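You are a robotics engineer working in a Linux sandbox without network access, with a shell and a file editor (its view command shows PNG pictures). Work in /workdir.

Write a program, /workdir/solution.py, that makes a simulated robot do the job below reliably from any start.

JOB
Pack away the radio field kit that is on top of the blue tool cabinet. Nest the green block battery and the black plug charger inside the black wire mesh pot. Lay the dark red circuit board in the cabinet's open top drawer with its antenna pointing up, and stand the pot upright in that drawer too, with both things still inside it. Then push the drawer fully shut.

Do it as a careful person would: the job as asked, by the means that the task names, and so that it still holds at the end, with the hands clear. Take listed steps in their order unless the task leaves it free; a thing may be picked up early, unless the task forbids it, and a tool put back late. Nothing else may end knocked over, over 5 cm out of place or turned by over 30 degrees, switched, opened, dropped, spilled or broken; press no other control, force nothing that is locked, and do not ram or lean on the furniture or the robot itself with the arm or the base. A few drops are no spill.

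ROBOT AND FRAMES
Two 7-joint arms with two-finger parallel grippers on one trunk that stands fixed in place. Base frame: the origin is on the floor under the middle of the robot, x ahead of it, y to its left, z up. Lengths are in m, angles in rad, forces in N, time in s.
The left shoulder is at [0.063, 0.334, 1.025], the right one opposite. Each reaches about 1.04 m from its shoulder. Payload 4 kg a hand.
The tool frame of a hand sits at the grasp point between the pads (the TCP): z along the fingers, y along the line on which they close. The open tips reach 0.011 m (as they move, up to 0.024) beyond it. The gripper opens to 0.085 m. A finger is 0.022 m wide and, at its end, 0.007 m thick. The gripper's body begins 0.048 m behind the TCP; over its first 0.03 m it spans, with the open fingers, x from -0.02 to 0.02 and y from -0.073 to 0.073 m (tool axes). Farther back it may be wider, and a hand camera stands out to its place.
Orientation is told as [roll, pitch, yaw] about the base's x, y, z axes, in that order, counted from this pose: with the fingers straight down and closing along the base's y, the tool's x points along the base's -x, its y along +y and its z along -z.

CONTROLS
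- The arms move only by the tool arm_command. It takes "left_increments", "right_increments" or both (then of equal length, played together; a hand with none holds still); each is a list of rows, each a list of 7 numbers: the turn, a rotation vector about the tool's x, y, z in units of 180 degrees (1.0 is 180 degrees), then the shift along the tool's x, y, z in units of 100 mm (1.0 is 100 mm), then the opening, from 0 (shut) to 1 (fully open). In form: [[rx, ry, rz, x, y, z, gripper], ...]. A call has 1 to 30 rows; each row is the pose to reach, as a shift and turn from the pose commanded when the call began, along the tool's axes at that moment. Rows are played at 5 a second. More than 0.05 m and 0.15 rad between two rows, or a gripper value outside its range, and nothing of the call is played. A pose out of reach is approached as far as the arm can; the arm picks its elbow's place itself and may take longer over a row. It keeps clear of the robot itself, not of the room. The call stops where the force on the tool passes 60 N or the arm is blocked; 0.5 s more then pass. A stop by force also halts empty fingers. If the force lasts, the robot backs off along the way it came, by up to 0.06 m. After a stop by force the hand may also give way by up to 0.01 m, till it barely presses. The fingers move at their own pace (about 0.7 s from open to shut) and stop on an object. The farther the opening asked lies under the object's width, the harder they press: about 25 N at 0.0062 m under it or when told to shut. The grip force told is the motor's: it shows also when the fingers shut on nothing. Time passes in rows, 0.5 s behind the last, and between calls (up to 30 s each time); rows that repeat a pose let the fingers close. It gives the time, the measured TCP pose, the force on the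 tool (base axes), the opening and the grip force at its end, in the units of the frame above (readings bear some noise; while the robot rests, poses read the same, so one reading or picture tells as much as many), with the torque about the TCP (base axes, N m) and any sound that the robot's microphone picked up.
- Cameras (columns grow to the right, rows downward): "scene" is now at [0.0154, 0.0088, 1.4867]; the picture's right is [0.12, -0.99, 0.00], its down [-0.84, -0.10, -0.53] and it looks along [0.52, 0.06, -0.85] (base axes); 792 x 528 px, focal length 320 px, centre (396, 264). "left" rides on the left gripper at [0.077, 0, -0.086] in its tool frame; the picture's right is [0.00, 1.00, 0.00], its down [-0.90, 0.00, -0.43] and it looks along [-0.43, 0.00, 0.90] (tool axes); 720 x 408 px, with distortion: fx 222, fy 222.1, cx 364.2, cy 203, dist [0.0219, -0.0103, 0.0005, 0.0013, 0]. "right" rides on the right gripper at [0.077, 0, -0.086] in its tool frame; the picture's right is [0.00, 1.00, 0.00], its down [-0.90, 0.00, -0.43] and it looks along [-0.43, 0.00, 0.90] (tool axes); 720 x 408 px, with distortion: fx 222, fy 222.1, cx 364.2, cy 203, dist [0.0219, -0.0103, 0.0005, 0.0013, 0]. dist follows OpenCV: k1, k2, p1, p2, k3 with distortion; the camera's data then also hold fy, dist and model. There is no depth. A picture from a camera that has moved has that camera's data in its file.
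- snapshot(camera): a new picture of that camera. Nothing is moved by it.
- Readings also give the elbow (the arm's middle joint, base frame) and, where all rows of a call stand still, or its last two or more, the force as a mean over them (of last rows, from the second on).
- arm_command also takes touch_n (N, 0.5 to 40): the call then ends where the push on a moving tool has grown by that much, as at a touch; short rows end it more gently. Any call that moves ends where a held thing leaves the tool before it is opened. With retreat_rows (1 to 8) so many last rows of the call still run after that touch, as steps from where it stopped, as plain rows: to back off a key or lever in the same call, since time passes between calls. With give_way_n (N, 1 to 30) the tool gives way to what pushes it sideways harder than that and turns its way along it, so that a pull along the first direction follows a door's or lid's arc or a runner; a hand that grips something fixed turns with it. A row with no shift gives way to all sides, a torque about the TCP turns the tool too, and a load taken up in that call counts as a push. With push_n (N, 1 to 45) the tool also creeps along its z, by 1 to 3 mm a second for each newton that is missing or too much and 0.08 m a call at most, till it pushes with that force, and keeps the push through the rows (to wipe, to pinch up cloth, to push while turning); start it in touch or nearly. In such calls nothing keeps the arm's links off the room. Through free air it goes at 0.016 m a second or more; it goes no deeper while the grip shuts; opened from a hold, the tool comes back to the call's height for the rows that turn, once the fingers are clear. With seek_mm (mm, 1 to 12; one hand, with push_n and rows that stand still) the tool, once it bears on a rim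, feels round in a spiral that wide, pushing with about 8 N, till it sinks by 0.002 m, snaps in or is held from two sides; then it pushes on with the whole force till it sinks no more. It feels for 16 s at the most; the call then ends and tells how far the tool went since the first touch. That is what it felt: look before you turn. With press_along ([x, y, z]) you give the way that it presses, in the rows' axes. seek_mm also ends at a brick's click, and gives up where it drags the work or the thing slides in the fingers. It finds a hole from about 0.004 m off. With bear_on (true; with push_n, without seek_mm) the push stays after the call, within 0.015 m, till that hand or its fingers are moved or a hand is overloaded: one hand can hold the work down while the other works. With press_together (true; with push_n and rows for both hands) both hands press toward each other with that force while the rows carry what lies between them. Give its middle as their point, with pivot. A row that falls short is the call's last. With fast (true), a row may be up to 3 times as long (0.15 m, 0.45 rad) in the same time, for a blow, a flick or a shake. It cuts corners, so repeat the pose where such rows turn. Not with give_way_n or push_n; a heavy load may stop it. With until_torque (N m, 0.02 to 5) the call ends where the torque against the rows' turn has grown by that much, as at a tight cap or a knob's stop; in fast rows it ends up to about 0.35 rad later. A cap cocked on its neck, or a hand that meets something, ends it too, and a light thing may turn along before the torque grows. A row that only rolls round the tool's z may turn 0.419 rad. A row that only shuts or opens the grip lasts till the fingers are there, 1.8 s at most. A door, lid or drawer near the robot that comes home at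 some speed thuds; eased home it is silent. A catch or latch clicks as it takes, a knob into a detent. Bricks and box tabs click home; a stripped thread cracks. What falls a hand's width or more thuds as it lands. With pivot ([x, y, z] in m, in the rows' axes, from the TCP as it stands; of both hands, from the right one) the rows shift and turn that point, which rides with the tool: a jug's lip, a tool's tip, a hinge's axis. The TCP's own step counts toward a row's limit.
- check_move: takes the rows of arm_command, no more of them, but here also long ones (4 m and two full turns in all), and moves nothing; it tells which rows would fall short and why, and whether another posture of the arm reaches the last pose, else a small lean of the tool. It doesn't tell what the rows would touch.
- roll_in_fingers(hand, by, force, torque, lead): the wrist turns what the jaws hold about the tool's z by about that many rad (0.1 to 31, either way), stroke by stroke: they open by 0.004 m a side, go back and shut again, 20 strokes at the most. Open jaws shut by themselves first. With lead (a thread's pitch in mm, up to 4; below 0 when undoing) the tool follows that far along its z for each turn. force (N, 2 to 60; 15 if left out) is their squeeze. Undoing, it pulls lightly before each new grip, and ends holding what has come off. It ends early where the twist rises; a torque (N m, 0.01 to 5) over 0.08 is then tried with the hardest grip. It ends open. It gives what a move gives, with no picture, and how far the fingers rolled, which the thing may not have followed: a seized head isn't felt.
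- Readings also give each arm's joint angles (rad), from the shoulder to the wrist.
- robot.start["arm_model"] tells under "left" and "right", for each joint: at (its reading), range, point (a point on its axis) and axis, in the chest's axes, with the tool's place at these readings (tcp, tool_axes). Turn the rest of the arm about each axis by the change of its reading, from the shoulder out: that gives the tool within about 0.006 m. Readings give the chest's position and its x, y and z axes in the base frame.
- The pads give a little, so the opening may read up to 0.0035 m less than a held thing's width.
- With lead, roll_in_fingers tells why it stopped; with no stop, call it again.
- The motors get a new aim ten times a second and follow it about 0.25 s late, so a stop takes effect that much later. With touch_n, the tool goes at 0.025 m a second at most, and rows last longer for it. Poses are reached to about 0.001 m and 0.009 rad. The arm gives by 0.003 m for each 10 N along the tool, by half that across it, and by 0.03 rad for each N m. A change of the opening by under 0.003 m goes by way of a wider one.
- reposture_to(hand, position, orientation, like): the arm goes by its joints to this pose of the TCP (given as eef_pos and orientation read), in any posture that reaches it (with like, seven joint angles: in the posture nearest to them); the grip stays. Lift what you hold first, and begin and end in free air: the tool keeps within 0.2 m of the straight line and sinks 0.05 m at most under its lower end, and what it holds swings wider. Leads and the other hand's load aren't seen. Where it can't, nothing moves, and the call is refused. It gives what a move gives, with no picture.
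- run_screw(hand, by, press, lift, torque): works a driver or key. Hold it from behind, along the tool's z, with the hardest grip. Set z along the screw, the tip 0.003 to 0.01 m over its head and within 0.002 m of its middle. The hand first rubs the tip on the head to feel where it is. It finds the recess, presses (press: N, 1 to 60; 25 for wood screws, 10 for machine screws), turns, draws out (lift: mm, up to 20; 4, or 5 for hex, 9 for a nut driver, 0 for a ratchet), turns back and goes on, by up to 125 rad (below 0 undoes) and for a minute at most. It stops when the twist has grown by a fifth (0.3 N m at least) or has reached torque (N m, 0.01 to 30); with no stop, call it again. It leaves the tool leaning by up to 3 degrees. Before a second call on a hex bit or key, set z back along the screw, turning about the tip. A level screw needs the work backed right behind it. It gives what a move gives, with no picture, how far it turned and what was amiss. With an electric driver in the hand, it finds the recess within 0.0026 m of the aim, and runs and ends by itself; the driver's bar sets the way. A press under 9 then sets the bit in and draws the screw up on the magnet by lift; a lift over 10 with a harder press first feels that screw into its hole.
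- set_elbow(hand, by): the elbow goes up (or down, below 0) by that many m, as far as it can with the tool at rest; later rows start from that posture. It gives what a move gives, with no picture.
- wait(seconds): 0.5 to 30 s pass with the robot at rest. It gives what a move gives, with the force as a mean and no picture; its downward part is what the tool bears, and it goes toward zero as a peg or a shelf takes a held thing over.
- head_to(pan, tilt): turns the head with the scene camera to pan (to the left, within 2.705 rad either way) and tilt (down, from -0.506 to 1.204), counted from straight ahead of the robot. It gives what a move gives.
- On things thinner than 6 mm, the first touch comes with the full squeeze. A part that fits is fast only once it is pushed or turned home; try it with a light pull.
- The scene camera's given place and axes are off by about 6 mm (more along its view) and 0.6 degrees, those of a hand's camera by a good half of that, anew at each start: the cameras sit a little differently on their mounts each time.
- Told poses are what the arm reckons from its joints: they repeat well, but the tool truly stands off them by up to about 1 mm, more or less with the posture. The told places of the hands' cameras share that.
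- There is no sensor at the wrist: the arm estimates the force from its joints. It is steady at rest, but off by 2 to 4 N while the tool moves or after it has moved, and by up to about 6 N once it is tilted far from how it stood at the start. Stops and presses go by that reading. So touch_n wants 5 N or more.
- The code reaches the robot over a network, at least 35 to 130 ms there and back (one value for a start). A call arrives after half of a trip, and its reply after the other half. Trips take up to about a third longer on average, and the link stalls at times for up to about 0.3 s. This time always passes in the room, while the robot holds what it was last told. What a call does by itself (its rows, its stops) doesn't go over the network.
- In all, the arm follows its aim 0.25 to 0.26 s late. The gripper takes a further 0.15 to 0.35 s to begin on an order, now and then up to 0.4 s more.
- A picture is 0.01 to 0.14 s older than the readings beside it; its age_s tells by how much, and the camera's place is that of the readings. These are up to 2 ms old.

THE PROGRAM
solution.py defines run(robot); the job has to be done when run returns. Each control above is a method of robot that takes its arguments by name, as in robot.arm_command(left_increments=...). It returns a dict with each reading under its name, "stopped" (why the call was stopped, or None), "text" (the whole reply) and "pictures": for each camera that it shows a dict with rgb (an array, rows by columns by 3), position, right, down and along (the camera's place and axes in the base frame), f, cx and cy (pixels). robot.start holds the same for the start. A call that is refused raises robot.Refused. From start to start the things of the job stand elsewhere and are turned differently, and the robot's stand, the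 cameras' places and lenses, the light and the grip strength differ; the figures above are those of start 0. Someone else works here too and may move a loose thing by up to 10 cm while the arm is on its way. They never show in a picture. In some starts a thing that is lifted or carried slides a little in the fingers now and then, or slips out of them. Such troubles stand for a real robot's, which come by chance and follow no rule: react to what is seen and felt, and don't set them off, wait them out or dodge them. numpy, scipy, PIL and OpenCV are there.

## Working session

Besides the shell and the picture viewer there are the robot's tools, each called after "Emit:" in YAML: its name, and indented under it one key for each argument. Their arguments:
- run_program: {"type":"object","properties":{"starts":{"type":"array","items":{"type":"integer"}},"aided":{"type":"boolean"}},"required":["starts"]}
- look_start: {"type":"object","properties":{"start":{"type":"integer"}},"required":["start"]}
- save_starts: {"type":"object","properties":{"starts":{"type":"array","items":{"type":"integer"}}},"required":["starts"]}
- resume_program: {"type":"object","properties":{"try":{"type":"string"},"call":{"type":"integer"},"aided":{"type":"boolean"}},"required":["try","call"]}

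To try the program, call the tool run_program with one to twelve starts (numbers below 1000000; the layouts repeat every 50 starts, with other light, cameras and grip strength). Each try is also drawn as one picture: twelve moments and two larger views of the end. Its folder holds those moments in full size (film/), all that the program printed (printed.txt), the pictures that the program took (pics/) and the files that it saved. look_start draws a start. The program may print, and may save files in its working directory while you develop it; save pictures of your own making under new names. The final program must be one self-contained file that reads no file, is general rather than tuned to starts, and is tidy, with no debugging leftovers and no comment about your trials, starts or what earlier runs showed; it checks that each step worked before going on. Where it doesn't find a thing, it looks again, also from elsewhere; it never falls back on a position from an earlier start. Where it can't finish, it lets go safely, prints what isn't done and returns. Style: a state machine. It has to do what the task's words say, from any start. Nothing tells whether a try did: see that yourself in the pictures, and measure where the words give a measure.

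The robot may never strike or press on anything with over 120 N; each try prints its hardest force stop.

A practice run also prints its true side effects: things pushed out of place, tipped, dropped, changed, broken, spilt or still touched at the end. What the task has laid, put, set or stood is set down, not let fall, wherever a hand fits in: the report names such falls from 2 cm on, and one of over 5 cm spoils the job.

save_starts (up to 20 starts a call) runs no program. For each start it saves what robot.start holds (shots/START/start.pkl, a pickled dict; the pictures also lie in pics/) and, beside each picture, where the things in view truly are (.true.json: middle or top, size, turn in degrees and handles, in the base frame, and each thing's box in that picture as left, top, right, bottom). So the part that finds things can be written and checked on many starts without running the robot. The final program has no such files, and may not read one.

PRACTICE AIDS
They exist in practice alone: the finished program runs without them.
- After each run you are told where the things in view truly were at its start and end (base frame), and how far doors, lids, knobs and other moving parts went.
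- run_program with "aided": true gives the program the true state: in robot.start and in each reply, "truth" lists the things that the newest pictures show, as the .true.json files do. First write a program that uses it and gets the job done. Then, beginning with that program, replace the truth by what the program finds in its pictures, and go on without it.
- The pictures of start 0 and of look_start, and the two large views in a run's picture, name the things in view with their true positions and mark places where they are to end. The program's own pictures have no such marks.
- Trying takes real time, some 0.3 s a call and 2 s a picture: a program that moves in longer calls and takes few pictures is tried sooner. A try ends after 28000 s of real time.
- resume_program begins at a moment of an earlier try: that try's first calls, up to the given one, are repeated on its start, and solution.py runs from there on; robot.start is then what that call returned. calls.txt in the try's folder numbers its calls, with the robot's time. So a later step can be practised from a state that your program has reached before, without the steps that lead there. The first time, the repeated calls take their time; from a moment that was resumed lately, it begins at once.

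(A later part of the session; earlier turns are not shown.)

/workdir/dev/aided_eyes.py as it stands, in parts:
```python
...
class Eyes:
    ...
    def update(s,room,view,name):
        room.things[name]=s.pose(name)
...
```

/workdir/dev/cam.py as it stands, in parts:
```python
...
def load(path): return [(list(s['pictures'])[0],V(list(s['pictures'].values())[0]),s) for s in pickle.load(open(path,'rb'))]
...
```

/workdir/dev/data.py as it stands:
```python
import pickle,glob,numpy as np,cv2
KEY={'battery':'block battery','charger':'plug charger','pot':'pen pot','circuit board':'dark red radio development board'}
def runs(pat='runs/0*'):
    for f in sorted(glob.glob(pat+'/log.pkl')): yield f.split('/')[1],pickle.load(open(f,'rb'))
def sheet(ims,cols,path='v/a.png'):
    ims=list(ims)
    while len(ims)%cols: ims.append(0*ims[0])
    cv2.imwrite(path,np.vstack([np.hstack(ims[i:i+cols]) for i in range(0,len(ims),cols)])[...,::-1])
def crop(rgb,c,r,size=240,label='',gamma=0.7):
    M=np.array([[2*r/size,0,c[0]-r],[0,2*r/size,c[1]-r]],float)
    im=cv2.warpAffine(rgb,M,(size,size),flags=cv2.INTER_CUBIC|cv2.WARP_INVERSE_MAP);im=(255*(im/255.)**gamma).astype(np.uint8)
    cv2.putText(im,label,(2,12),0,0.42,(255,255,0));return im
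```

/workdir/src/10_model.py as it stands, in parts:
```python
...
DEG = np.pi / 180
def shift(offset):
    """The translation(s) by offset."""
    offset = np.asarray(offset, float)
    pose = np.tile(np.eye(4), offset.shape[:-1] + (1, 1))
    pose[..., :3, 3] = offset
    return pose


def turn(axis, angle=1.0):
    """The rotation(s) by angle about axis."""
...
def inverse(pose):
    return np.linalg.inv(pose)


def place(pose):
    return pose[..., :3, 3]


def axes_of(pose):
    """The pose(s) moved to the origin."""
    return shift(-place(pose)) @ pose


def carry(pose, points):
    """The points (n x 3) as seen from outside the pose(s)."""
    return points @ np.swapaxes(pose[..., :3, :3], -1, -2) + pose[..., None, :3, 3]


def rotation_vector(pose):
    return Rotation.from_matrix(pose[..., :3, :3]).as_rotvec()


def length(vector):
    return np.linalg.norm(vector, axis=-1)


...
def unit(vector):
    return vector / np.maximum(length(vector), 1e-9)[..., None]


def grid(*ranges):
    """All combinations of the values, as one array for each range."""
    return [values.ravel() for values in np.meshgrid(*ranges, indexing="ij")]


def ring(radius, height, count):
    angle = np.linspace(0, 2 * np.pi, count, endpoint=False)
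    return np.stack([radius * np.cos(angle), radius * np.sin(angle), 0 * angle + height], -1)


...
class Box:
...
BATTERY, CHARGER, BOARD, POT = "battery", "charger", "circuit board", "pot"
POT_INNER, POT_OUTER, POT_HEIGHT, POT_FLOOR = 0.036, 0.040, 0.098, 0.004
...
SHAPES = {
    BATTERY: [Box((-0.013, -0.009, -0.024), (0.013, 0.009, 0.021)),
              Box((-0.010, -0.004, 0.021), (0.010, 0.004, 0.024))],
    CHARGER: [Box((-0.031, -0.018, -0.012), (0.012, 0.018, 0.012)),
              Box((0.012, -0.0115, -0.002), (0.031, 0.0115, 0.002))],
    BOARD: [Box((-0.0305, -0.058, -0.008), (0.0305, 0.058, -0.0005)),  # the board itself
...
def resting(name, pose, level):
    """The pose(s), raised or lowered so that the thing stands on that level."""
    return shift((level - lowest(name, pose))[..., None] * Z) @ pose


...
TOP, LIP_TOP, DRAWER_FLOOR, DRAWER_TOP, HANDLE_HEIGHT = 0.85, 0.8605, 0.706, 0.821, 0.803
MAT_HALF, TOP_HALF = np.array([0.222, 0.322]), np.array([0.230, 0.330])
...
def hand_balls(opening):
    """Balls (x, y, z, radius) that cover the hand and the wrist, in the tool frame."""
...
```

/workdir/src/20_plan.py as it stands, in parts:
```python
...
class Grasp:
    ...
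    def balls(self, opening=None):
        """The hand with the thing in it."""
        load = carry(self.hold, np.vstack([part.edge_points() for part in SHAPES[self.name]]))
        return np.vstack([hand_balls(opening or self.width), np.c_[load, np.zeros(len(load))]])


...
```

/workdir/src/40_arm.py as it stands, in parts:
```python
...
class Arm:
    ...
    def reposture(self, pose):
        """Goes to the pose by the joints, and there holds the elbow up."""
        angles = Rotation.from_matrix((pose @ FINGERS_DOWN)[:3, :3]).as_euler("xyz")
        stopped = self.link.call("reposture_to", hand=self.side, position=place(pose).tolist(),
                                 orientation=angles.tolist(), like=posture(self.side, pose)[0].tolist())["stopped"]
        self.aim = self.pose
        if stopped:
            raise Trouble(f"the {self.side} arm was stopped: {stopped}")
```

View /workdir/v/a.png

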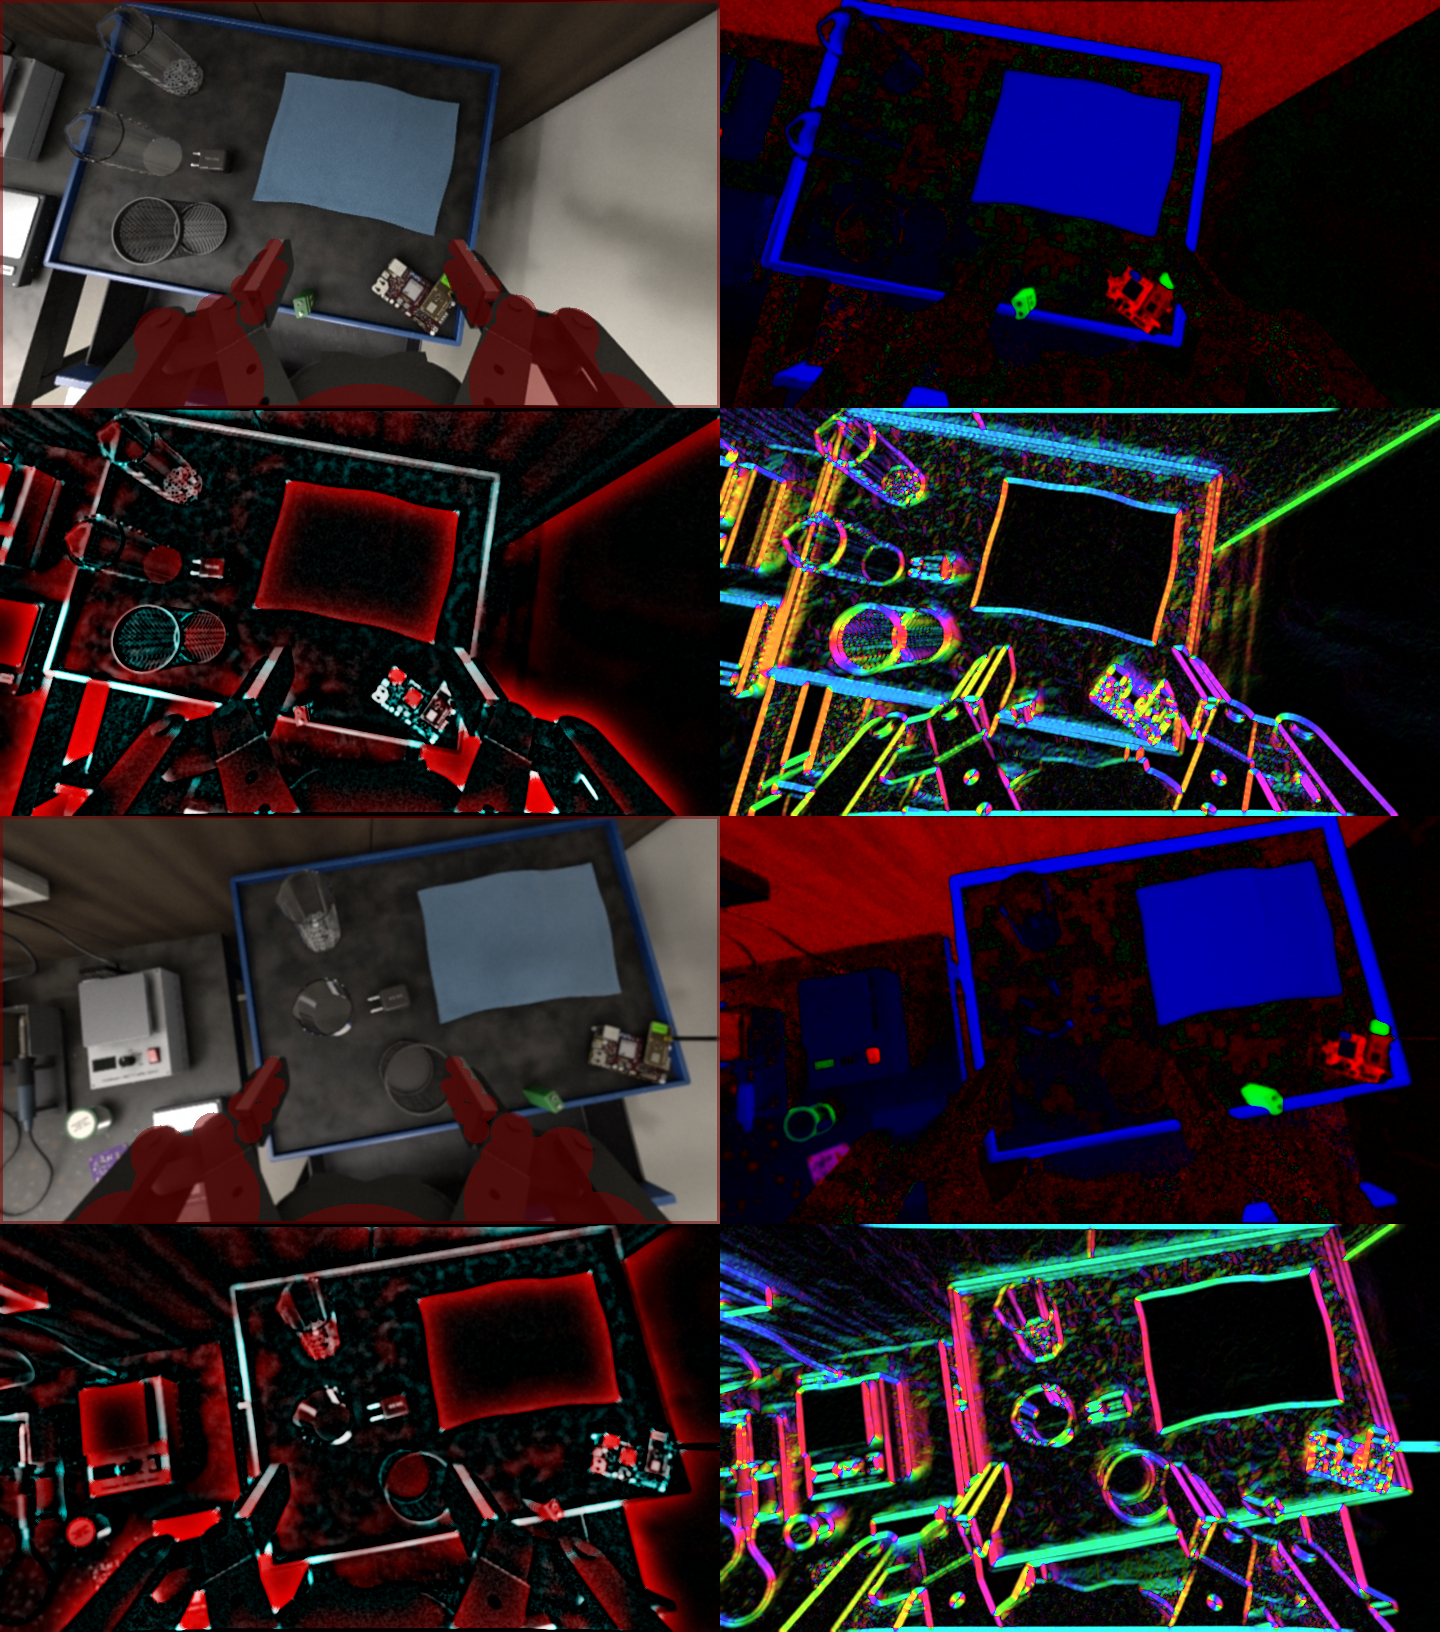

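```bash
cd /workdir && cat > src/30_vision.py <<'E'


# ---------------------------------------------------------------------------- pictures

GREEN, LIME, RED, BLUE, LIGHT, GLINT, EDGE, EDGE_ACROSS = range(8)  # the maps made of each picture
FINGER_BALLS = 31  # so many of the hand's balls, the first ones, can show in its camera
CUBE = Box((-1, -1, -1), (1, 1, 1)).points()


def blurred(image, sigma):
    return cv2.GaussianBlur(image, (0, 0), sigma)


def feature_maps(rgb):
    """Colours, lightness, small glints and the edges' directions (as doubled angles), each up to about 1."""
    image = rgb.astype(np.float32)
    greyish = np.ptp(image, axis=-1) < 0.3 * image.max(-1)
    image *= 100 / np.maximum(np.median(image[greyish], axis=0), 20) if greyish.any() else 1
    red, green, blue = np.moveaxis(blurred(image, 0.7), -1, 0)
    scale = np.maximum(np.maximum(red, green), blue) + 20
    colours = [(green - np.maximum(red, blue) - np.maximum(red - blue, 0)) / 0.25, np.minimum(green - red, red - blue) / 0.2,
               (red - green) / 0.25, (blue - red) / 0.6] / scale
    light = np.log(image.mean(-1) + 15)
    smooth = blurred(light, 0.7)
    glint = cv2.morphologyEx(smooth, cv2.MORPH_TOPHAT, cv2.getStructuringElement(cv2.MORPH_ELLIPSE, (11, 11)))
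    down, right = np.gradient(smooth)
    edge = blurred(np.dstack([right ** 2 - down ** 2, 2 * right * down]), 0.8)
    edge /= (length(edge)[..., None] + 0.03 ** 2) ** 0.75 * 0.15 ** 0.5
    maps = np.tanh(np.maximum([*colours, (smooth - blurred(light, 15)) / 0.7, glint / 0.7], 0))
    return np.concatenate([maps, np.moveaxis(edge, -1, 0)]).astype(np.float32)


class View:
    """A picture without its lens's distortion, and where it was taken from."""

    def __init__(self, camera, picture, mounts):
        """mounts holds how each camera truly sits, against its told pose."""
        self.camera, self.mounts = camera, mounts
        self.told = shift(picture["position"])
        self.told[:3, :3] = np.transpose([picture["right"], picture["down"], picture["along"]])
        self.focal = np.array([picture["f"], picture.get("fy", picture["f"])])
        self.centre = np.array([picture["cx"], picture["cy"]])
        lens = np.vstack([np.c_[np.diag(self.focal), self.centre], Z])
        self.maps = feature_maps(cv2.undistort(picture["rgb"], lens, np.array(picture.get("dist", np.zeros(5)))))
        self.free = np.zeros(self.maps.shape[1:], np.float32)  # how far one can see at each pixel
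        self.free[8:-8, 8:-8] = 10

    @property
    def pose(self):
        return self.told @ self.mounts[self.camera]

    def cover(self, pose, balls):
        """Notes that these balls, riding on the pose, hide what is behind them."""
        pixels, depths = self.project(balls[:, None, :3] + CUBE * np.minimum(balls[:, None, 3:], 0.016), pose)
        for corners, depth in zip(pixels, depths.mean(-1)):
            behind = np.full_like(self.free, 10)
            cv2.fillConvexPoly(behind, cv2.convexHull(corners.round().astype(np.int32)), float(depth))
            self.free = np.minimum(self.free, cv2.erode(behind, np.ones((7, 7))))

    def project(self, points, poses=np.eye(4)):
        """The pixels and depths of points that ride on the pose(s)."""
        seen = carry(inverse(self.pose) @ poses, points)
        depth = np.maximum(seen[..., 2], 1e-3)
        return seen[..., :2] / depth[..., None] * self.focal + self.centre, depth

    def on_level(self, pixels, height):
        """Where the pixels' rays meet that height."""
        rays = np.c_[(pixels - self.centre) / self.focal, np.ones(len(pixels))] @ self.pose[:3, :3].T
        return place(self.pose) + rays * ((height - place(self.pose)[2]) / np.minimum(rays[:, 2], -1e-3))[:, None]

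    def shows(self, pixels, depth):
        rows, columns = self.free.shape
        return depth < self.free[np.clip(pixels[..., 1], 0, rows - 1).astype(int),
                                 np.clip(pixels[..., 0], 0, columns - 1).astype(int)]

    def sample(self, index, pixels):
        """The values of the map(s) at the pixels (m x n x 2)."""
        rows, columns = self.free.shape
        stacked = np.clip(pixels[..., 1], 0, rows - 1) + index * rows
        return cv2.remap(self.maps.reshape(-1, columns), pixels[..., 0].astype(np.float32),
                         stacked.astype(np.float32), cv2.INTER_LINEAR)


# ---------------------------------------------------------------------------- patterns
# A pattern tells how a thing looks, as probes: points on it where a map should be high or low.

PROBE = np.dtype([("point", float, 3), ("map", int), ("weight", float), ("along", float, 3), ("facing", float, (2, 3))])


def probes(points, index, weight, along=0, facing=0):
    """Probes that share the weight. An edge runs along; a probe counts when both facings are toward the camera."""
    found = np.zeros(len(points), PROBE)
    found["point"], found["map"], found["weight"] = points, index, weight / len(points)
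    found["along"], found["facing"] = along, facing
    return found


def sheet(xs, ys, height, count=3):
    """Points spread over a level rectangle."""
    return np.stack(grid(np.linspace(*xs, count), np.linspace(*ys, count), [height]), -1)


def borders(box, only=None):
    """Yields, for each border of the box's faces, points on it, its direction, length and the two faces' normals."""
    directions = np.vstack([np.eye(3), -np.eye(3)])
    for face, side in product(directions if only is None else [only], directions):
        along = np.cross(face, side)
        if along.any():
            size = 2 * np.abs(along) @ box.half
            steps = np.linspace(-0.4, 0.4, int(size / 0.012) + 2)[:, None] * size
            yield box.middle + (face + side) * box.half + steps * along, along, size, face, side


def edges(box, weight, only=None):
    """The box's visible edges, with that weight for each m."""
    return np.concatenate([probes(points, EDGE, weight * size, along, face)
                           for points, along, size, face, _ in borders(box, only)])


def contour(box, index, weight, margin, only=None):
    """The map is high just within the box's outline, and low just outside it."""
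    return np.concatenate([probes(points + sign * margin * (face + side), index, -sign * weight * size, 0, [face, -side])
                           for points, _, size, face, side in borders(box, only) for sign in (-1, 1)])


def circle(radius, height, weight):
    return probes(ring(radius, height, 32), EDGE, weight, np.cross(ring(1, 0, 32), Z))


def prongs():
    return np.concatenate([probes(np.stack(grid(xs, ys, [0.0]), -1), GLINT, weight, 0, unit(X + 0 * Z) * 0) for xs, ys, weight in (
        (np.linspace(0.015, 0.029, 4), (-0.0095, 0.0095), 1.0), (np.linspace(0.016, 0.028, 3), (-0.016, 0, 0.016), -0.6),
        ((0.035,), (-0.0095, 0.0095), -0.2))])


BATTERY_BOX = Box((-0.013, -0.009, -0.024), (0.013, 0.009, 0.0215))
PATTERNS = {
    BATTERY: np.concatenate([contour(BATTERY_BOX, GREEN, 8, 0.0015), edges(BATTERY_BOX, 1)]),
    CHARGER: np.concatenate([edges(SHAPES[CHARGER][0], 5), prongs()]),
    BOARD: np.concatenate([probes(sheet((0.045, 0.053), (-0.039, -0.023), 0.013), LIME, 0.5),
                           probes(sheet((0.013, 0.025), (0.038, 0.053), 0.014), LIGHT, 0.3),
                           probes(sheet((-0.002, 0.017), (-0.005, 0.013), 0.002), LIGHT, 0.3),
                           probes(sheet((-0.027, -0.011), (0.039, 0.054), 0.003), LIGHT, 0.2),
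                           probes(sheet((-0.026, 0.026), (-0.015, 0.032), -0.001, 6), RED, 0.6),
                           contour(SHAPES[BOARD][0], RED, 2, 0.002), edges(SHAPES[BOARD][0], 1.5, Z),
                           edges(SHAPES[BOARD][1], 1.5), edges(SHAPES[BOARD][3], 1.5, Z)]),
    POT: np.concatenate([circle(0.0365, POT_HEIGHT / 2, 0.6), circle(0.04, POT_HEIGHT / 2, 0.6), circle(0.039, POT_FLOOR - POT_HEIGHT / 2, 0.8)]),
}


def match(view, pattern, poses):
    """For each pose, how well the pattern fits the picture, and how well it could at best."""
    if len(poses) > 2000:
        return np.hstack([match(view, pattern, part) for part in np.array_split(poses, len(poses) // 1000)])
    pixels, depth = view.project(pattern["point"], poses)
    eye = place(inverse(poses) @ view.pose)
    weight = pattern["weight"] * view.shows(pixels, depth)
    for facing in np.moveaxis(pattern["facing"], 1, 0):
        weight *= eye @ facing.T >= (pattern["point"] * facing).sum(-1)
    value = view.sample(pattern["map"], pixels)
    edge = pattern["map"] == EDGE
    if edge.any():
        run = view.project(pattern["point"][edge] + 0.001 * pattern["along"][edge], poses)[0] - pixels[:, edge]
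        size = length(run) + 1e-9
        x, y = np.moveaxis(run, -1, 0) / size
        value[:, edge] = (y * y - x * x) * value[:, edge] - 2 * x * y * view.sample(EDGE_ACROSS, pixels[:, edge])
        weight[:, edge] *= np.minimum(size * depth[:, edge] / (0.001 * view.focal[0]), 1)
    return np.array([(weight * value).sum(-1), np.maximum(weight, 0).sum(-1)])


def scorer(views, pattern):
    return lambda poses: sum(match(view, pattern, poses)[0] for view in views)


def slid(poses, steps):
    """The poses, moved along x and y and turned about their own upright."""
    return shift(place(poses) + steps * (1, 1, 0)) @ turn(Z, steps[..., 2]) @ axes_of(poses)


def climb(score, poses, reach, moved=slid):
    """The poses, each moved by about reach at most to where the score peaks, and their scores; best first."""
    steps = np.stack(grid(*[(0, -1, 1)] * 3), -1) * reach / 4
    for size in 0.75 ** np.arange(11):
        trials = moved(poses[:, None], steps * size)
        scores = score(trials.reshape(-1, 4, 4)).reshape(len(poses), -1)
        poses, scores = trials[np.arange(len(poses)), scores.argmax(1)], scores.max(1)
    return poses[np.argsort(-scores)], -np.sort(-scores)


def peaks(score, poses, count, apart=0.006):
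    """The best of the poses, leaving out those that hardly differ from a better one."""
    poses, found = poses[np.argsort(-score(poses))[:3000]], []
    while len(poses) and len(found) < count:
        found.append(poses[0])
        poses = poses[(length(place(poses) - place(poses[0])) > apart) | (length(poses[:, :3, 0] - poses[0, :3, 0]) > 0.4)]
    return np.array(found)


# ---------------------------------------------------------------------------- the cabinet in the pictures

LIP = Box((*-TOP_HALF, TOP), (*TOP_HALF, LIP_TOP))
LIP_PATTERN = np.concatenate([probes(points - inward * side, BLUE, weight * size) for points, _, size, _, side in borders(LIP, Z)
                              for inward, weight in ((0.004, 1), (0.035, -0.7))])[::3]


def lip_edges(view, cabinet):
    """Points where the blue lip borders on something else in this view, the way along it and the way into it."""
    eye, found = place(inverse(cabinet) @ view.pose), []
    for points, along, _, _, side in borders(LIP, Z):
        inner = points - (TOP_HALF[0] - MAT_HALF[0]) * side
        within = (inner[0] - eye) @ side
        found.append(probes(inner - (LIP_TOP - TOP) * Z * (within > 0), BLUE, 1, along, side))
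        if within > 0.02:
            found.append(probes(points, BLUE, 1, along, -side))
    return np.concatenate(found)


def seen_edges(view, cabinet, reach):
    """The lip's edge points that the view shows, the pixels at which it does and their directions across the edge."""
    lip = lip_edges(view, cabinet)
    pixels, depth = view.project(lip["point"], cabinet)
    across = unit((view.project(lip["point"] + 0.001 * lip["along"], cabinet)[0] - pixels)[:, ::-1] * (1, -1))
    inward = view.project(lip["point"] + 0.001 * lip["facing"][:, 0], cabinet)[0] - pixels
    across *= np.sign((across * inward).sum(-1, keepdims=True))
    steps = np.arange(-reach - 1, reach + 1.1, 0.2)
    profile = view.sample(BLUE, pixels[:, None] + steps[:, None] * across[:, None])
    rise = profile[:, 10:] - profile[:, :-10]
    best = rise.argmax(1)
    good = view.shows(pixels, depth + 0.02) & (rise.max(1) > 0.12) & (best > 0) & (best < rise.shape[1] - 1)
    return lip["point"][good], (pixels + steps[best + 5, None] * across)[good], across[good]


def calibrate(views, cabinet):
    """Fits the cabinet's pose and the cameras' mounts to the lip's edges; returns the pose and the misfit in pixels."""
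    mounts = views[0].mounts
    usual = np.tile([0.004] * 3 + [0.4 * DEG] * 3, len(mounts))  # how far a camera is off its told pose

    def apply(values):
        for camera, error in zip(mounts, (values[3:] * usual).reshape(-1, 6)):
            mounts[camera] = shift(error[:3]) @ turn(error[3:])
        return slid(cabinet, 0.01 * values[:3])

    def misfit(values, sightings):
        pose = apply(values)
        return np.concatenate([((view.project(points, pose)[0] - pixels) * across).sum(-1)
                               for view, (points, pixels, across) in zip(views, sightings)] + [0.7 * values[3:]])

    values = np.zeros(3 + len(usual))
    for reach in (7, 4, 2.5):
        sightings = [seen_edges(view, apply(values), reach) for view in views]
        fit = least_squares(misfit, values, args=[sightings], loss="soft_l1", f_scale=0.5, diff_step=None)
        values = fit.x
    return apply(values), np.median(np.abs(fit.fun))
E
cat > dev/vis.py <<'E'
import sys,pickle,time
sys.path.insert(0,'dev')
for f in ('10_model','20_plan','30_vision'): exec(compile(open(f'src/{f}.py').read(),f,'exec'))
import data
from data import runs,crop,KEY
def mk(e,mounts):
    v=View(e['cam'],e['pic'],mounts);p=e['pic']
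    if e['cam']!='scene': v.cover(e['tool'],hand_balls(e['width'])[:FINGER_BALLS])
    v.rgb=cv2.undistort(p['rgb'],np.vstack([np.c_[np.diag(v.focal),v.centre],Z]),np.array(p.get('dist',np.zeros(5))));return v
def fresh(): return {c:np.eye(4) for c in ('scene','left','right')}
def trueC(L):
    o=L[0]['known']['top tool cabinet drawer inside']['top'];return np.array([o[0]+0.21,o[1],0])
def true_pose(e,n):
    t=e['known'][KEY[n]]
    if t['tilt']>20 and n==BATTERY: return shift(t['centre'])@turn(Z,t['yaw']*DEG)@turn(X,np.pi/2)
    return shift(t['centre'])@turn(Z,0 if n==POT else t['yaw']*DEG)
def mm(x): return np.round(np.asarray(x)*1000,1)
E
cat > dev/v2.py <<'E'
exec(open('dev/vis.py').read())
CAL={}
for n,L in runs():
    t=time.time();M=fresh();V=[mk(e,M) for e in L[:5]];C=trueC(L);t1=time.time()
    x,y=grid(np.arange(0.5,1.25,0.008),np.arange(-0.4,0.4,0.008))
    sc=scorer(V[:1],LIP_PATTERN);P,s=climb(sc,peaks(sc,shift(np.c_[x,y,0*x]),8,0.02),np.array([0.016,0.016,0.05]))
    x,y=grid(*[np.arange(-0.04,0.04,0.005)]*2)
    sc=scorer(V[1:],LIP_PATTERN);P2,s2=climb(sc,peaks(sc,shift(np.c_[x,y,0*x])@P[0],3),np.array([0.008,0.008,0.05]));t2=time.time()
    cab,r=calibrate(V,P2[0]);CAL[n]=(cab,dict(M))
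    print(n,mm(place(P[0])-C)[:2],np.round(s[:1]/match(V[0],LIP_PATTERN,P[:1])[1],2),mm(place(P2[0])-C)[:2],mm(place(cab)-C)[:2],round(rotation_vector(cab)[2]/DEG,2),round(r,2),mm(place(M['left'])),mm(place(M['right'])),np.round([t1-t,t2-t1,time.time()-t2],1))
pickle.dump(CAL,open('dev/cal.pkl','wb'))
E
python3 dev/v2.py
```

```text
009_start0 [-23.4  -4. ] [0.67] [ 0.1 -0.8] [-0.4 -1.2] -0.08 1.1 [-0.6  1.6 -2.6] [-1.6 -2.9 -1.3] [0.5 0.1 0.1]
010_start23 [-25.2   4.2] [0.72] [-3.3  3.2] [0.2 1.1] 0.2 0.9 [ 1.6 -1.8 -3.9] [-1.8  1.2 -0.2] [0.5 0.1 0.1]
010_start26 [-18.3   1.1] [0.7] [-1.6  0.4] [0.5 0.8] 0.32 0.75 [ 3.6 -0.3  4.9] [ 5.4  0.3 -5.2] [0.4 0.1 0.2]
010_start28 [ 4.1 17.7] [0.73] [-0.8 -2.2] [-0.2  0.6] 0.36 0.88 [  5.4  -5.3 -12.4] [-0.1 -3.  -1.8] [0.4 0.1 0.2]
010_start3 [-34.3  11.4] [0.58] [-5.   1.7] [-0.9  0.7] 0.26 0.75 [ 0.7 -4.2 -3.9] [ 0.4 -0.5  1.3] [0.4 0.1 0.1]
010_start32 [-12.5  -4. ] [0.65] [-2.5  1.1] [ 0.3 -1. ] -0.03 0.78 [ 0.3 -2.7 -8.4] [-3.7 -2.5  1.9] [0.4 0.1 0.1]
010_start9 [19.5 -3.2] [0.67] [-0.1 -0.7] [ 1.  -0.4] 0.04 0.89 [ 3.7 -0.5  1.6] [-3.2 -0.2 -1.5] [0.4 0.1 0.1]
014_start125 [-4.2  1.7] [0.73] [-9.5  0. ] [-0.9  0. ] 0.11 0.87 [ 3.4  1.  -0. ] [ 1.8  4.9 -5. ] [0.4 0.1 0.1]
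014_start162 [-6.6 -5.2] [0.73] [-1.   0.3] [-1.7  1.6] -0.12 0.89 [ 3.2 -1.8  1.2] [-2.1  0.2 -2.1] [0.4 0.1 0.1]
014_start213 [-1. -2.] [0.7] [-6.4 -2.3] [-0.7 -1.5] -0.44 0.91 [ 2.1 -1.1 -3. ] [-6.1  0.2 -5.7] [0.4 0.1 0.2]
014_start251 [-15.6 -10.9] [0.71] [ 0.  -0.2] [-0.3 -1.1] -0.22 0.85 [ 5.3 -1.1 -2.3] [-0.6  0.5 -0.7] [0.4 0.1 0.1]
014_start322 [-10.6  -0.2] [0.75] [-4.9  8.4] [0.4 0.1] -0.3 0.9 [ 5.5 -0.3 -3.8] [-0.2  1.4 -0.9] [0.4 0.1 0.1]
014_start386 [-14.4  -1.2] [0.7] [-6.8 -2.4] [0.2 0. ] -0.01 0.8 [ 3.6 -3.3 -4.4] [-2.7 -6.  -4.8] [0.4 0.1 0.1]
014_start429 [-12.7   3. ] [0.67] [-6.6  6.2] [-1.1  0.8] 0.11 0.92 [ 2.1 -2.6  2.8] [ 0.3 -1.5 -2.7] [0.4 0.1 0.1]
014_start469 [-25.8  -2.4] [0.63] [-6.1  0.2] [-0.9  0.3] -0.1 0.81 [ 1.1  0.4 -5.1] [ 0.8 -2.4  0.8] [0.4 0.1 0.1]
014_start530 [-15.2  12.3] [0.69] [-2.3  0.8] [ 0.6 -1.9] -0.55 0.9 [ 0.6 -2.7 -0.1] [ 2.9  0.  -2.4] [0.4 0.1 0.1]
014_start567 [-14.7  -5.4] [0.7] [-4.5  2.3] [-0.  -1.7] -0.43 0.86 [-4.3 -4.1 -1.3] [ 4.   0.4 -2.6] [0.5 0.1 0.1]
014_start608 [-20.    2.1] [0.64] [0.3 1.8] [-0.6 -1.1] -0.08 0.83 [ 1.9 -3.4  1.1] [-0.1 -2.1 -0.5] [0.4 0.1 0.1]
014_start73 [-11.9  12.8] [0.7] [1.  0.8] [-1.1  0.7] -0.11 0.9 [ 4.1 -0.5  3.2] [-6.3  1.  -5.1] [0.5 0.1 0.1]
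```

```bash
cd /workdir && python3 - <<'E'
s=open('src/30_vision.py').read()
a=s.index('def calibrate(')
s=s[:a]+'''def calibrate(views, cabinet):
    """Fits the cabinet's pose and the cameras' mounts to the lip's edges; returns the pose and the misfit in pixels."""
    mounts = views[0].mounts
    # By how much a camera is usually off its told pose, and how far the blue bleeds in its pictures.
    usual = np.array([0.003] * 3 + [0.35 * DEG] * 3 + [2.0])

    def apply(values):
        errors = dict(zip(mounts, values[3:].reshape(-1, 7) * usual))
        mounts.update({camera: shift(error[:3]) @ turn(error[3:6]) for camera, error in errors.items()})
        return slid(cabinet, 0.01 * values[:3]), {camera: error[6] for camera, error in errors.items()}

    def misfit(values, sightings):
        pose, bleed = apply(values)
        return np.concatenate([((view.project(points, pose)[0] - pixels) * across).sum(-1) - bleed[view.camera]
                               for view, (points, pixels, across) in zip(views, sightings)] + [0.7 * values[3:]])

    values = np.zeros(3 + 7 * len(mounts))
    for reach in (7, 4, 3):
        sightings = [seen_edges(view, apply(values)[0], reach) for view in views]
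        fit = least_squares(misfit, values, args=[sightings], loss="soft_l1", f_scale=0.5)
        values = fit.x
    global DBG; DBG=apply(values)[1]
    return apply(values)[0], np.median(np.abs(fit.fun))
'''
open('src/30_vision.py','w').write(s)
E
sed -i 's/np.arange(-0.04,0.04,0.005)/np.arange(-0.06,0.06,0.005)/; s/,np.round(\[t1-t,t2-t1,time.time()-t2\],1))/,np.round(list(DBG.values()),1))/; s/mm(place(P\[0\])-C)\[:2\],np.round.*mm(place(P2\[0\])-C)\[:2\],//' dev/v2.py; python3 dev/v2.py
```

```text
009_start0 [-1.  -0.8] -0.2 0.33 [ 0.   1.  -2.6] [-2.  -2.4 -1.4] [0.9 1.3 1.5]
010_start23 [-1.5  1.1] 0.12 0.33 [ 1.1 -0.4 -3.7] [-1.6  1.6 -0.4] [0.8 1.4 1.7]
010_start26 [-1.1  2.1] 0.15 0.38 [0.9 2.1 6. ] [ 5.3  1.6 -6.5] [1.  1.4 1.6]
010_start28 [-0.8  0.6] 0.07 0.31 [  4.1  -1.4 -11.5] [-1.2 -0.4 -1.6] [1.1 1.1 1.5]
010_start3 [-1.8  1.3] 0.31 0.33 [-0.1 -3.6 -4.1] [1.2 1.7 1. ] [0.8 1.3 1.3]
010_start32 [-0.4 -0.2] -0.06 0.35 [ 0.3 -1.2 -8.2] [-3.5 -0.5  1.9] [1.3 1.1 1.2]
010_start9 [-0.2  0.6] -0.06 0.32 [2.5 1.  1.7] [-2.3  0.7 -2.2] [0.9 1.3 1.6]
014_start125 [-2.5  0.4] 0.21 0.35 [ 2.7  0.6 -0.9] [ 3.   5.7 -5.5] [1.  1.4 1.5]
014_start162 [-2.6  0.8] -0.08 0.34 [4.4 0.4 1. ] [-3.  -0.2 -1.4] [1.1 1.  1.4]
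014_start213 [-1.9 -1.1] -0.21 0.31 [ 3.  -1.3 -3.4] [-4.2  0.5 -5.7] [0.9 1.4 1.4]
014_start251 [-1.3 -0.6] -0.19 0.32 [ 4.4  1.  -1.9] [-0.8  2.1 -0.8] [0.9 1.2 1.1]
014_start322 [-0.5  0.3] -0.32 0.31 [ 4.2  1.4 -3.1] [ 0.8  1.4 -0.8] [0.9 1.3 1.1]
014_start386 [-0.5  0.3] -0.1 0.34 [-0.5  0.1 -2.9] [-0.8 -4.7 -5.5] [0.9 1.7 1.5]
014_start429 [-1.9  1.8] 0.08 0.3 [ 0.1 -1.4  3.2] [ 2.3 -0.8 -2.6] [1.  1.2 1.3]
014_start469 [-1.6  0.7] -0.16 0.3 [ 0.3  2.3 -5.1] [ 1.3 -0.8  0.8] [0.8 1.2 1.1]
014_start530 [-0.1 -0.2] -0.47 0.35 [2.  0.5 0.3] [ 2.5  0.  -3. ] [0.9 1.5 1.4]
014_start567 [-0.7  0.2] -0.56 0.4 [-7.6 -5.4 -1.2] [ 2.3 -2.9 -3.5] [1.  1.3 1.4]
014_start608 [-1.9 -0.6] -0.13 0.32 [ 2.6 -0.8  1.3] [-0.3 -0.3 -0.5] [1.1 1.4 1.4]
014_start73 [-2.1  1.1] -0.23 0.33 [3.1 0.9 3.6] [-5.7  1.1 -5.1] [0.8 1.1 1.3]
```

```bash
cd /workdir && python3 - <<'E'
s=open('src/30_vision.py').read()
s=s.replace("(red - green) / 0.25, (blue - red) / 0.6] / scale","(red - green) / 0.25] / scale")
s=s.replace("[*colours, (smooth","[*colours, (blue - red) / 200, (smooth")
s=s.replace("rise.max(1) > 0.12","rise.max(1) > 0.05")
open('src/30_vision.py','w').write(s)
E
python3 dev/v2.py
```

```text
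009_start0 [-1.3 -0.8] -0.21 0.32 [-0.   0.4 -1.9] [-2.1 -1.8 -1.4] [0.1 0.  0.3]
010_start23 [-2.  1.] 0.16 0.3 [ 1.9 -0.5 -3. ] [-1.2  1.9 -0.5] [0.  0.1 0.4]
010_start26 [-1.4  2.3] 0.15 0.29 [3.2 1.9 6.8] [ 5.4  1.9 -6.6] [0.1 0.  0.4]
010_start28 [-1.   0.5] 0.13 0.29 [  4.5  -2.  -10.6] [-0.4 -0.1 -1.9] [ 0.1 -0.1  0.3]
010_start3 [-2.1  1.5] 0.34 0.36 [ 0.9 -3.9 -3. ] [1.5 2.6 1. ] [-0.  -0.1  0.3]
010_start32 [-0.7 -0.4] 0.02 0.34 [ 1.2 -1.3 -7.2] [-3.2  0.2  1.7] [ 0.3 -0.1  0.2]
010_start9 [-0.7  0.4] -0.06 0.36 [3.6 0.7 2.3] [-1.5  0.7 -2.3] [0.1 0.  0.4]
014_start125 [-2.8  0.3] 0.24 0.3 [3.3 0.7 0.1] [ 3.4  6.4 -5.4] [0.  0.1 0.3]
014_start162 [-3.1  0.9] -0.13 0.37 [5.1 0.6 2.3] [-3.1 -0.3 -1.5] [ 0.2 -0.3  0.2]
014_start213 [-2.  -1.1] -0.28 0.34 [ 2.9 -0.2 -2.1] [-3.7  1.  -5.8] [0.3 0.1 0.2]
014_start251 [-1.5 -0.9] -0.22 0.33 [ 5.2  0.1 -1.3] [-0.2  2.7 -0.8] [ 0.1 -0.1  0.2]
014_start322 [-1.   0.4] -0.3 0.29 [ 5.4  1.1 -2.3] [ 1.1  1.3 -0.8] [ 0.  -0.   0.2]
014_start386 [-1.1  0.4] -0.14 0.35 [ 1.2  0.8 -2. ] [-0.4 -3.8 -5.3] [0.2 0.3 0.4]
014_start429 [-2.2  2. ] 0.06 0.27 [ 1.3 -1.8  4. ] [ 2.8 -1.  -2.7] [ 0.3 -0.   0.2]
014_start469 [-2.   0.7] -0.16 0.28 [ 1.   2.3 -4. ] [ 1.5 -0.3  0.8] [ 0.2 -0.1  0.2]
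014_start530 [-0.4 -0.3] -0.44 0.31 [ 2.6 -1.3  0.9] [ 2.6  0.3 -3.2] [0.1 0.  0.3]
014_start567 [-1.5 -0.1] -0.33 0.38 [-3.3 -3.7 -0.3] [ 2.2 -2.3 -3.4] [ 0.2 -0.   0.2]
014_start608 [-2.3 -0.6] -0.11 0.3 [ 3.2 -1.4  2. ] [-0.1  0.1 -0.6] [ 0.4 -0.   0.3]
014_start73 [-2.6  1.3] -0.21 0.35 [4.  0.8 4.5] [-5.5  0.3 -5.2] [ 0.  -0.1  0.2]
```

```bash
cd /workdir && python3 - <<'E'
s=open('src/30_vision.py').read()
a=s.index('def calibrate(')
s=s[:a]+'''def calibrate(views, cabinet):
    """Fits the cabinet's pose and the cameras' mounts to the lip's edges; returns the pose and the misfit in pixels."""
    mounts = views[0].mounts
    usual = np.array([0.003] * 3 + [0.35 * DEG] * 3)  # by how much a camera is off its told pose

    def apply(values):
        for camera, error in zip(mounts, values[3:].reshape(-1, 6) * usual):
            mounts[camera] = shift(error[:3]) @ turn(error[3:])
        return slid(cabinet, 0.01 * values[:3])

    def misfit(values, sightings):
        pose = apply(values)
        return np.concatenate([((view.project(points, pose)[0] - pixels) * across).sum(-1)
                               for view, (points, pixels, across) in zip(views, sightings)] + [0.7 * values[3:]])

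    values = np.zeros(3 + 6 * len(mounts))
    for reach in (7, 4, 3):
        sightings = [seen_edges(view, apply(values), reach) for view in views]
        fit = least_squares(misfit, values, args=[sightings], loss="soft_l1", f_scale=0.5)
        values = fit.x
    return apply(values), np.median(np.abs(fit.fun))


# ---------------------------------------------------------------------------- the things in the pictures

# The map in which a thing stands out, and its points that do.
ANCHORS = {BATTERY: (GREEN, [(0, 0, 0)]), CHARGER: (GLINT, [(0.022, -0.0095, 0), (0.022, 0.0095, 0)]),
           BOARD: (LIME, [(0.049, -0.031, 0.013)])}
# The ways it can lie.
RESTS = {BATTERY: np.array([np.eye(4), turn(X, 90 * DEG), turn(Y, 90 * DEG)]),
         CHARGER: np.array([np.eye(4), turn(X, 90 * DEG), turn(Y, -90 * DEG)]), BOARD: np.eye(4)[None]}


def spots(view, index):
    """The pixels at which the map has a peak, the highest first."""
    smooth = blurred(view.maps[index], 1.0 if index == GLINT else 3.0)
    rows, columns = np.nonzero((smooth == cv2.dilate(smooth, np.ones((7, 7)))) & (smooth > 0.15) & (view.free > 1))
    return np.c_[columns, rows][np.argsort(-smooth[rows, columns])]


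def guesses(views, name, level, region):
    """Poses on that level, within the region (a test for places), at which the thing may be."""
    if name == POT:
        x, y = grid(np.arange(0.3, 1.3, 0.004), np.arange(-0.5, 0.5, 0.004))
        places = np.c_[x, y, 0 * x + level + POT_HEIGHT / 2]
        return shift(places[region(places)])
    index, anchors = ANCHORS[name]
    found = [np.zeros((0, 4, 4))]
    for view, rest, anchor in product(views, RESTS[name], np.array(anchors, float)):
        turned = resting(name, turn(Z, np.arange(0, 360, 10) * DEG) @ rest, level)
        offsets = carry(turned, anchor[None])[:, 0]
        places = view.on_level(spots(view, index), offsets[0, 2])
        found.append((shift(places[region(places)][:25, None] - offsets) @ turned).reshape(-1, 4, 4))
    return np.concatenate(found)
'''
open('src/30_vision.py','w').write(s)
E
sed -i 's/,np.round(list(DBG.values()),1))/)/' dev/v2.py; python3 dev/v2.py >/dev/null
cat >> dev/vis.py <<'E'
CAL=pickle.load(open('dev/cal.pkl','rb'))
def yawerr(n,P,T):
    if n==POT: return 0
    a=np.degrees(np.arctan2(*(inverse(T)@P)[1::-1,0]))
    return round((a+90)%180-90 if n==BATTERY else a)
E
cat > dev/v3.py <<'E'
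exec(open('dev/vis.py').read())
for n,L in runs():
    cab,M=CAL[n];V=[mk(e,M) for e in L[1:5]];out=[];t=time.time()
    region=lambda p:(np.abs(carry(inverse(cab),p)[:,:2])<MAT_HALF).all(1)
    for name in (BATTERY,CHARGER,BOARD,POT):
        sc=scorer(V,PATTERNS[name]);G=guesses(V,name,TOP,region)
        P,s=climb(sc,peaks(sc,G,20),np.array([0.008,0.008,0.3*(name!=POT)]))
        T=true_pose(L[4],name);far=length(place(P)-place(P[0]))>0.012
        best=sum(match(v,PATTERNS[name],P[:1])[1] for v in V)[0]
        out.append('%s %s %d q%.2f/%.2f'%(name[:2],' '.join('%.1f'%a for a in mm(place(P[0])-place(T))[:2]),yawerr(name,P[0],T),s[0]/best,(s[far][:1].sum())/best))
    print(n[4:],' | '.join(out),'%.1f'%(time.time()-t))
E
python3 dev/v3.py
```

```text
start0 ba 1.2 -1.0 1 q0.54/0.32 | ch -0.0 -0.6 1 q0.69/0.39 | ci -0.5 0.3 1 q0.51/0.27 | po 1.1 -0.9 0 q0.78/0.25 4.1
start23 ba -0.4 1.1 13 q0.44/0.25 | ch 21.8 -404.8 -23 q0.42/0.38 | ci -0.4 3.0 -2 q0.47/0.20 | po -0.9 -0.2 0 q0.67/0.31 4.2
start26 ba -1.1 -1.6 7 q0.53/0.31 | ch -1.4 0.6 -1 q0.51/0.44 | ci 0.6 3.8 0 q0.62/0.28 | po -0.3 0.3 0 q0.92/0.32 4.2
start28 ba -0.4 -0.4 -2 q0.53/0.31 | ch -181.4 -472.1 91 q0.48/0.42 | ci -1.0 0.9 0 q0.59/0.32 | po -0.2 -1.1 0 q0.84/0.28 4.3
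start3 ba -0.5 0.8 -3 q0.49/0.27 | ch -3.3 -0.6 0 q0.53/0.45 | ci -1.4 -2.6 -1 q0.56/0.26 | po -1.8 1.4 0 q0.86/0.25 4.1
start32 ba -0.1 -0.5 1 q0.53/0.30 | ch -0.5 -0.1 -1 q0.55/0.35 | ci -1.8 -2.0 0 q0.55/0.32 | po 1.5 -0.2 0 q0.77/0.27 4.4
start9 ba -1.0 0.2 -2 q0.47/0.24 | ch 0.3 -0.5 -1 q0.60/0.35 | ci 0.8 -3.1 -2 q0.56/0.25 | po -0.4 0.1 0 q0.83/0.36 4.4
start125 ba -3.2 -0.2 8 q0.51/0.31 | ch -2.4 -0.2 0 q0.55/0.39 | ci -2.4 -3.1 -1 q0.57/0.27 | po -1.7 -0.6 0 q0.82/0.34 4.3
start162 ba -1.2 0.4 8 q0.49/0.26 | ch -171.4 -461.4 116 q0.45/0.41 | ci -0.6 2.0 0 q0.54/0.26 | po -1.1 -0.1 0 q0.77/0.32 4.4
start213 ba -1.8 1.4 11 q0.42/0.27 | ch 0.1 -1.5 -1 q0.51/0.33 | ci -0.1 0.9 0 q0.55/0.25 | po -0.5 -0.9 0 q0.83/0.24 4.2
start251 ba 0.0 -0.7 0 q0.52/0.23 | ch -0.4 1.0 -1 q0.61/0.52 | ci -1.1 1.1 0 q0.57/0.27 | po -1.0 -1.2 0 q0.75/0.30 4.3
start322 ba -0.0 -0.4 8 q0.56/0.22 | ch 0.9 1.3 0 q0.59/0.52 | ci -1.5 1.8 0 q0.58/0.34 | po 0.3 0.5 0 q0.95/0.33 4.3
start386 ba 0.5 0.5 -3 q0.48/0.00 | ch -112.8 -450.3 83 q0.36/0.36 | ci -3.4 1.5 -2 q0.54/0.32 | po -0.3 -0.4 0 q0.70/0.33 4.5
start429 ba -1.1 0.5 -3 q0.52/0.29 | ch -2.2 0.8 3 q0.60/0.35 | ci -2.1 -1.7 -1 q0.59/0.30 | po -0.9 0.7 0 q0.90/0.31 5.2
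start469 ba -0.6 -0.7 2 q0.53/0.29 | ch -1.2 1.8 1 q0.65/0.58 | ci -3.5 0.9 1 q0.57/0.34 | po -0.3 0.3 0 q0.90/0.32 6.4Traceback (most recent call last):
  File "/workdir/dev/v3.py", line 7, in <module>
    P,s=climb(sc,peaks(sc,G,20),np.array([0.008,0.008,0.3*(name!=POT)]))
                 ~~~~~^^^^^^^^^
  File "30_vision", line 192, in peaks
  File "30_vision", line 172, in <lambda>
  File "30_vision", line 172, in <genexpr>
  File "30_vision", line 160, in match
  File "30_vision", line 80, in sample
cv2.error: OpenCV(4.12.0) /io/opencv/modules/imgproc/src/imgwarp.cpp:1703: error: (-215:Assertion failed) !_map1.empty() in function 'remap'
```

```bash
cd /workdir && cat > dev/v4.py <<'E'
exec(open('dev/vis.py').read())
name={'b':BATTERY,'c':CHARGER,'p':POT,'d':BOARD}[sys.argv[1]];ims=[]
for n,L in runs():
    cab,M=CAL[n];T=true_pose(L[4],name)
    for e in L[1:5]:
        v=mk(e,M);c,d=v.project(place(T)[None]);q=match(v,PATTERNS[name],T[None])[:,0]
        ims.append(crop(v.rgb,c[0],float(sys.argv[2])*222/d[0],130,'%s %.2f/%.1f'%(n[9:],q[0]/(q[1]+1e-9),q[1])))
data.sheet(ims,12)
E
python3 dev/v4.py c 0.05
```

```text
(no output)
```

View /workdir/v/a.png

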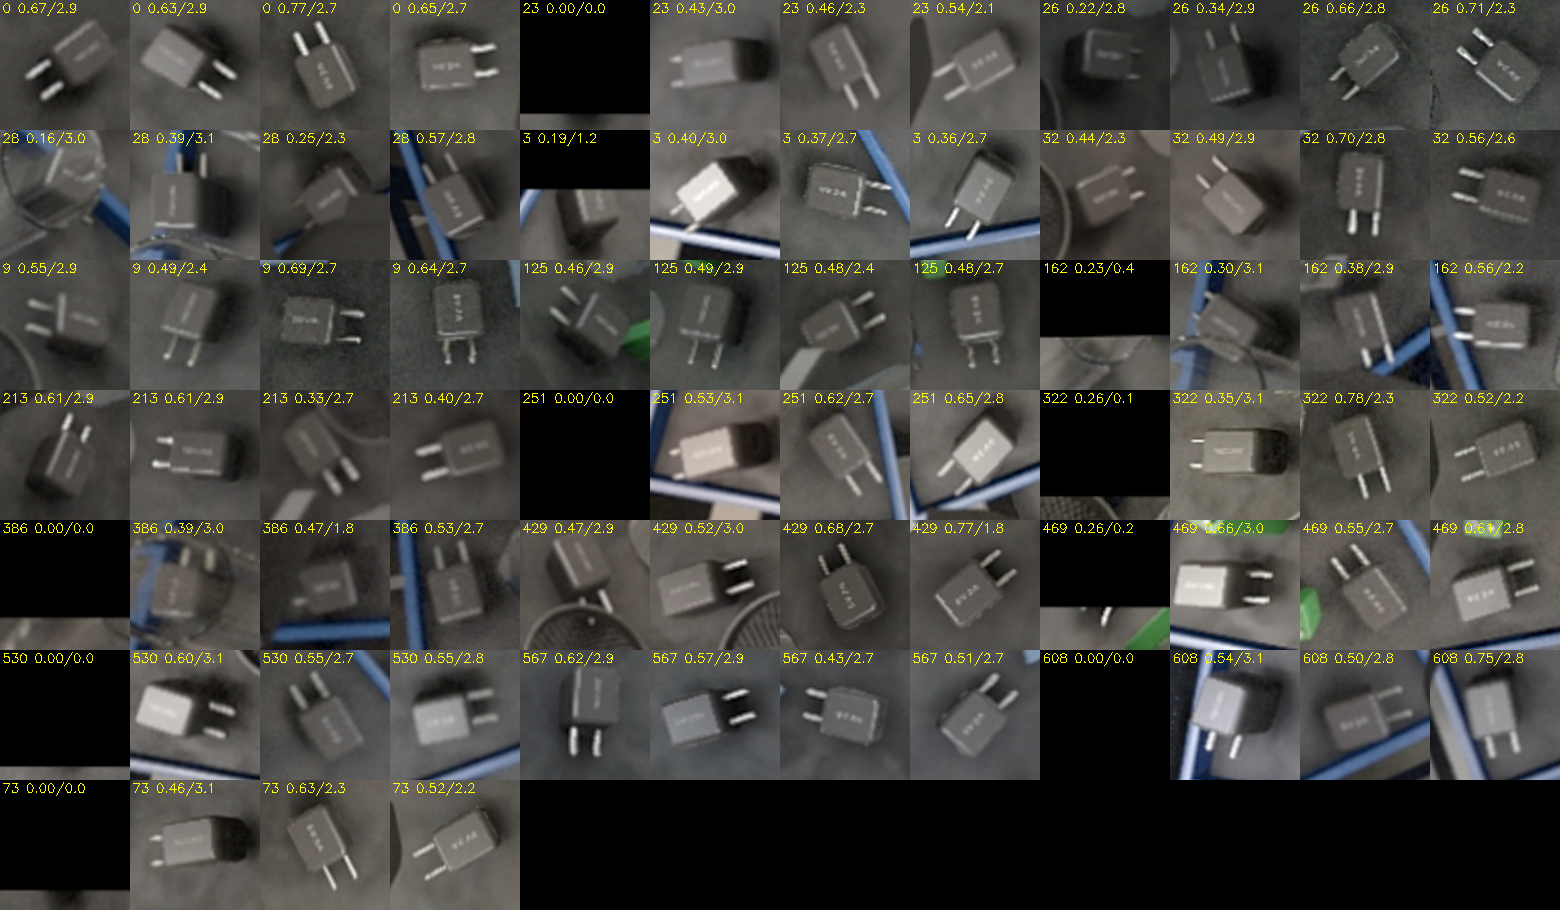

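```bash
cd /workdir && python3 dev/v4.py b 0.045
```

```text
(no output)
```

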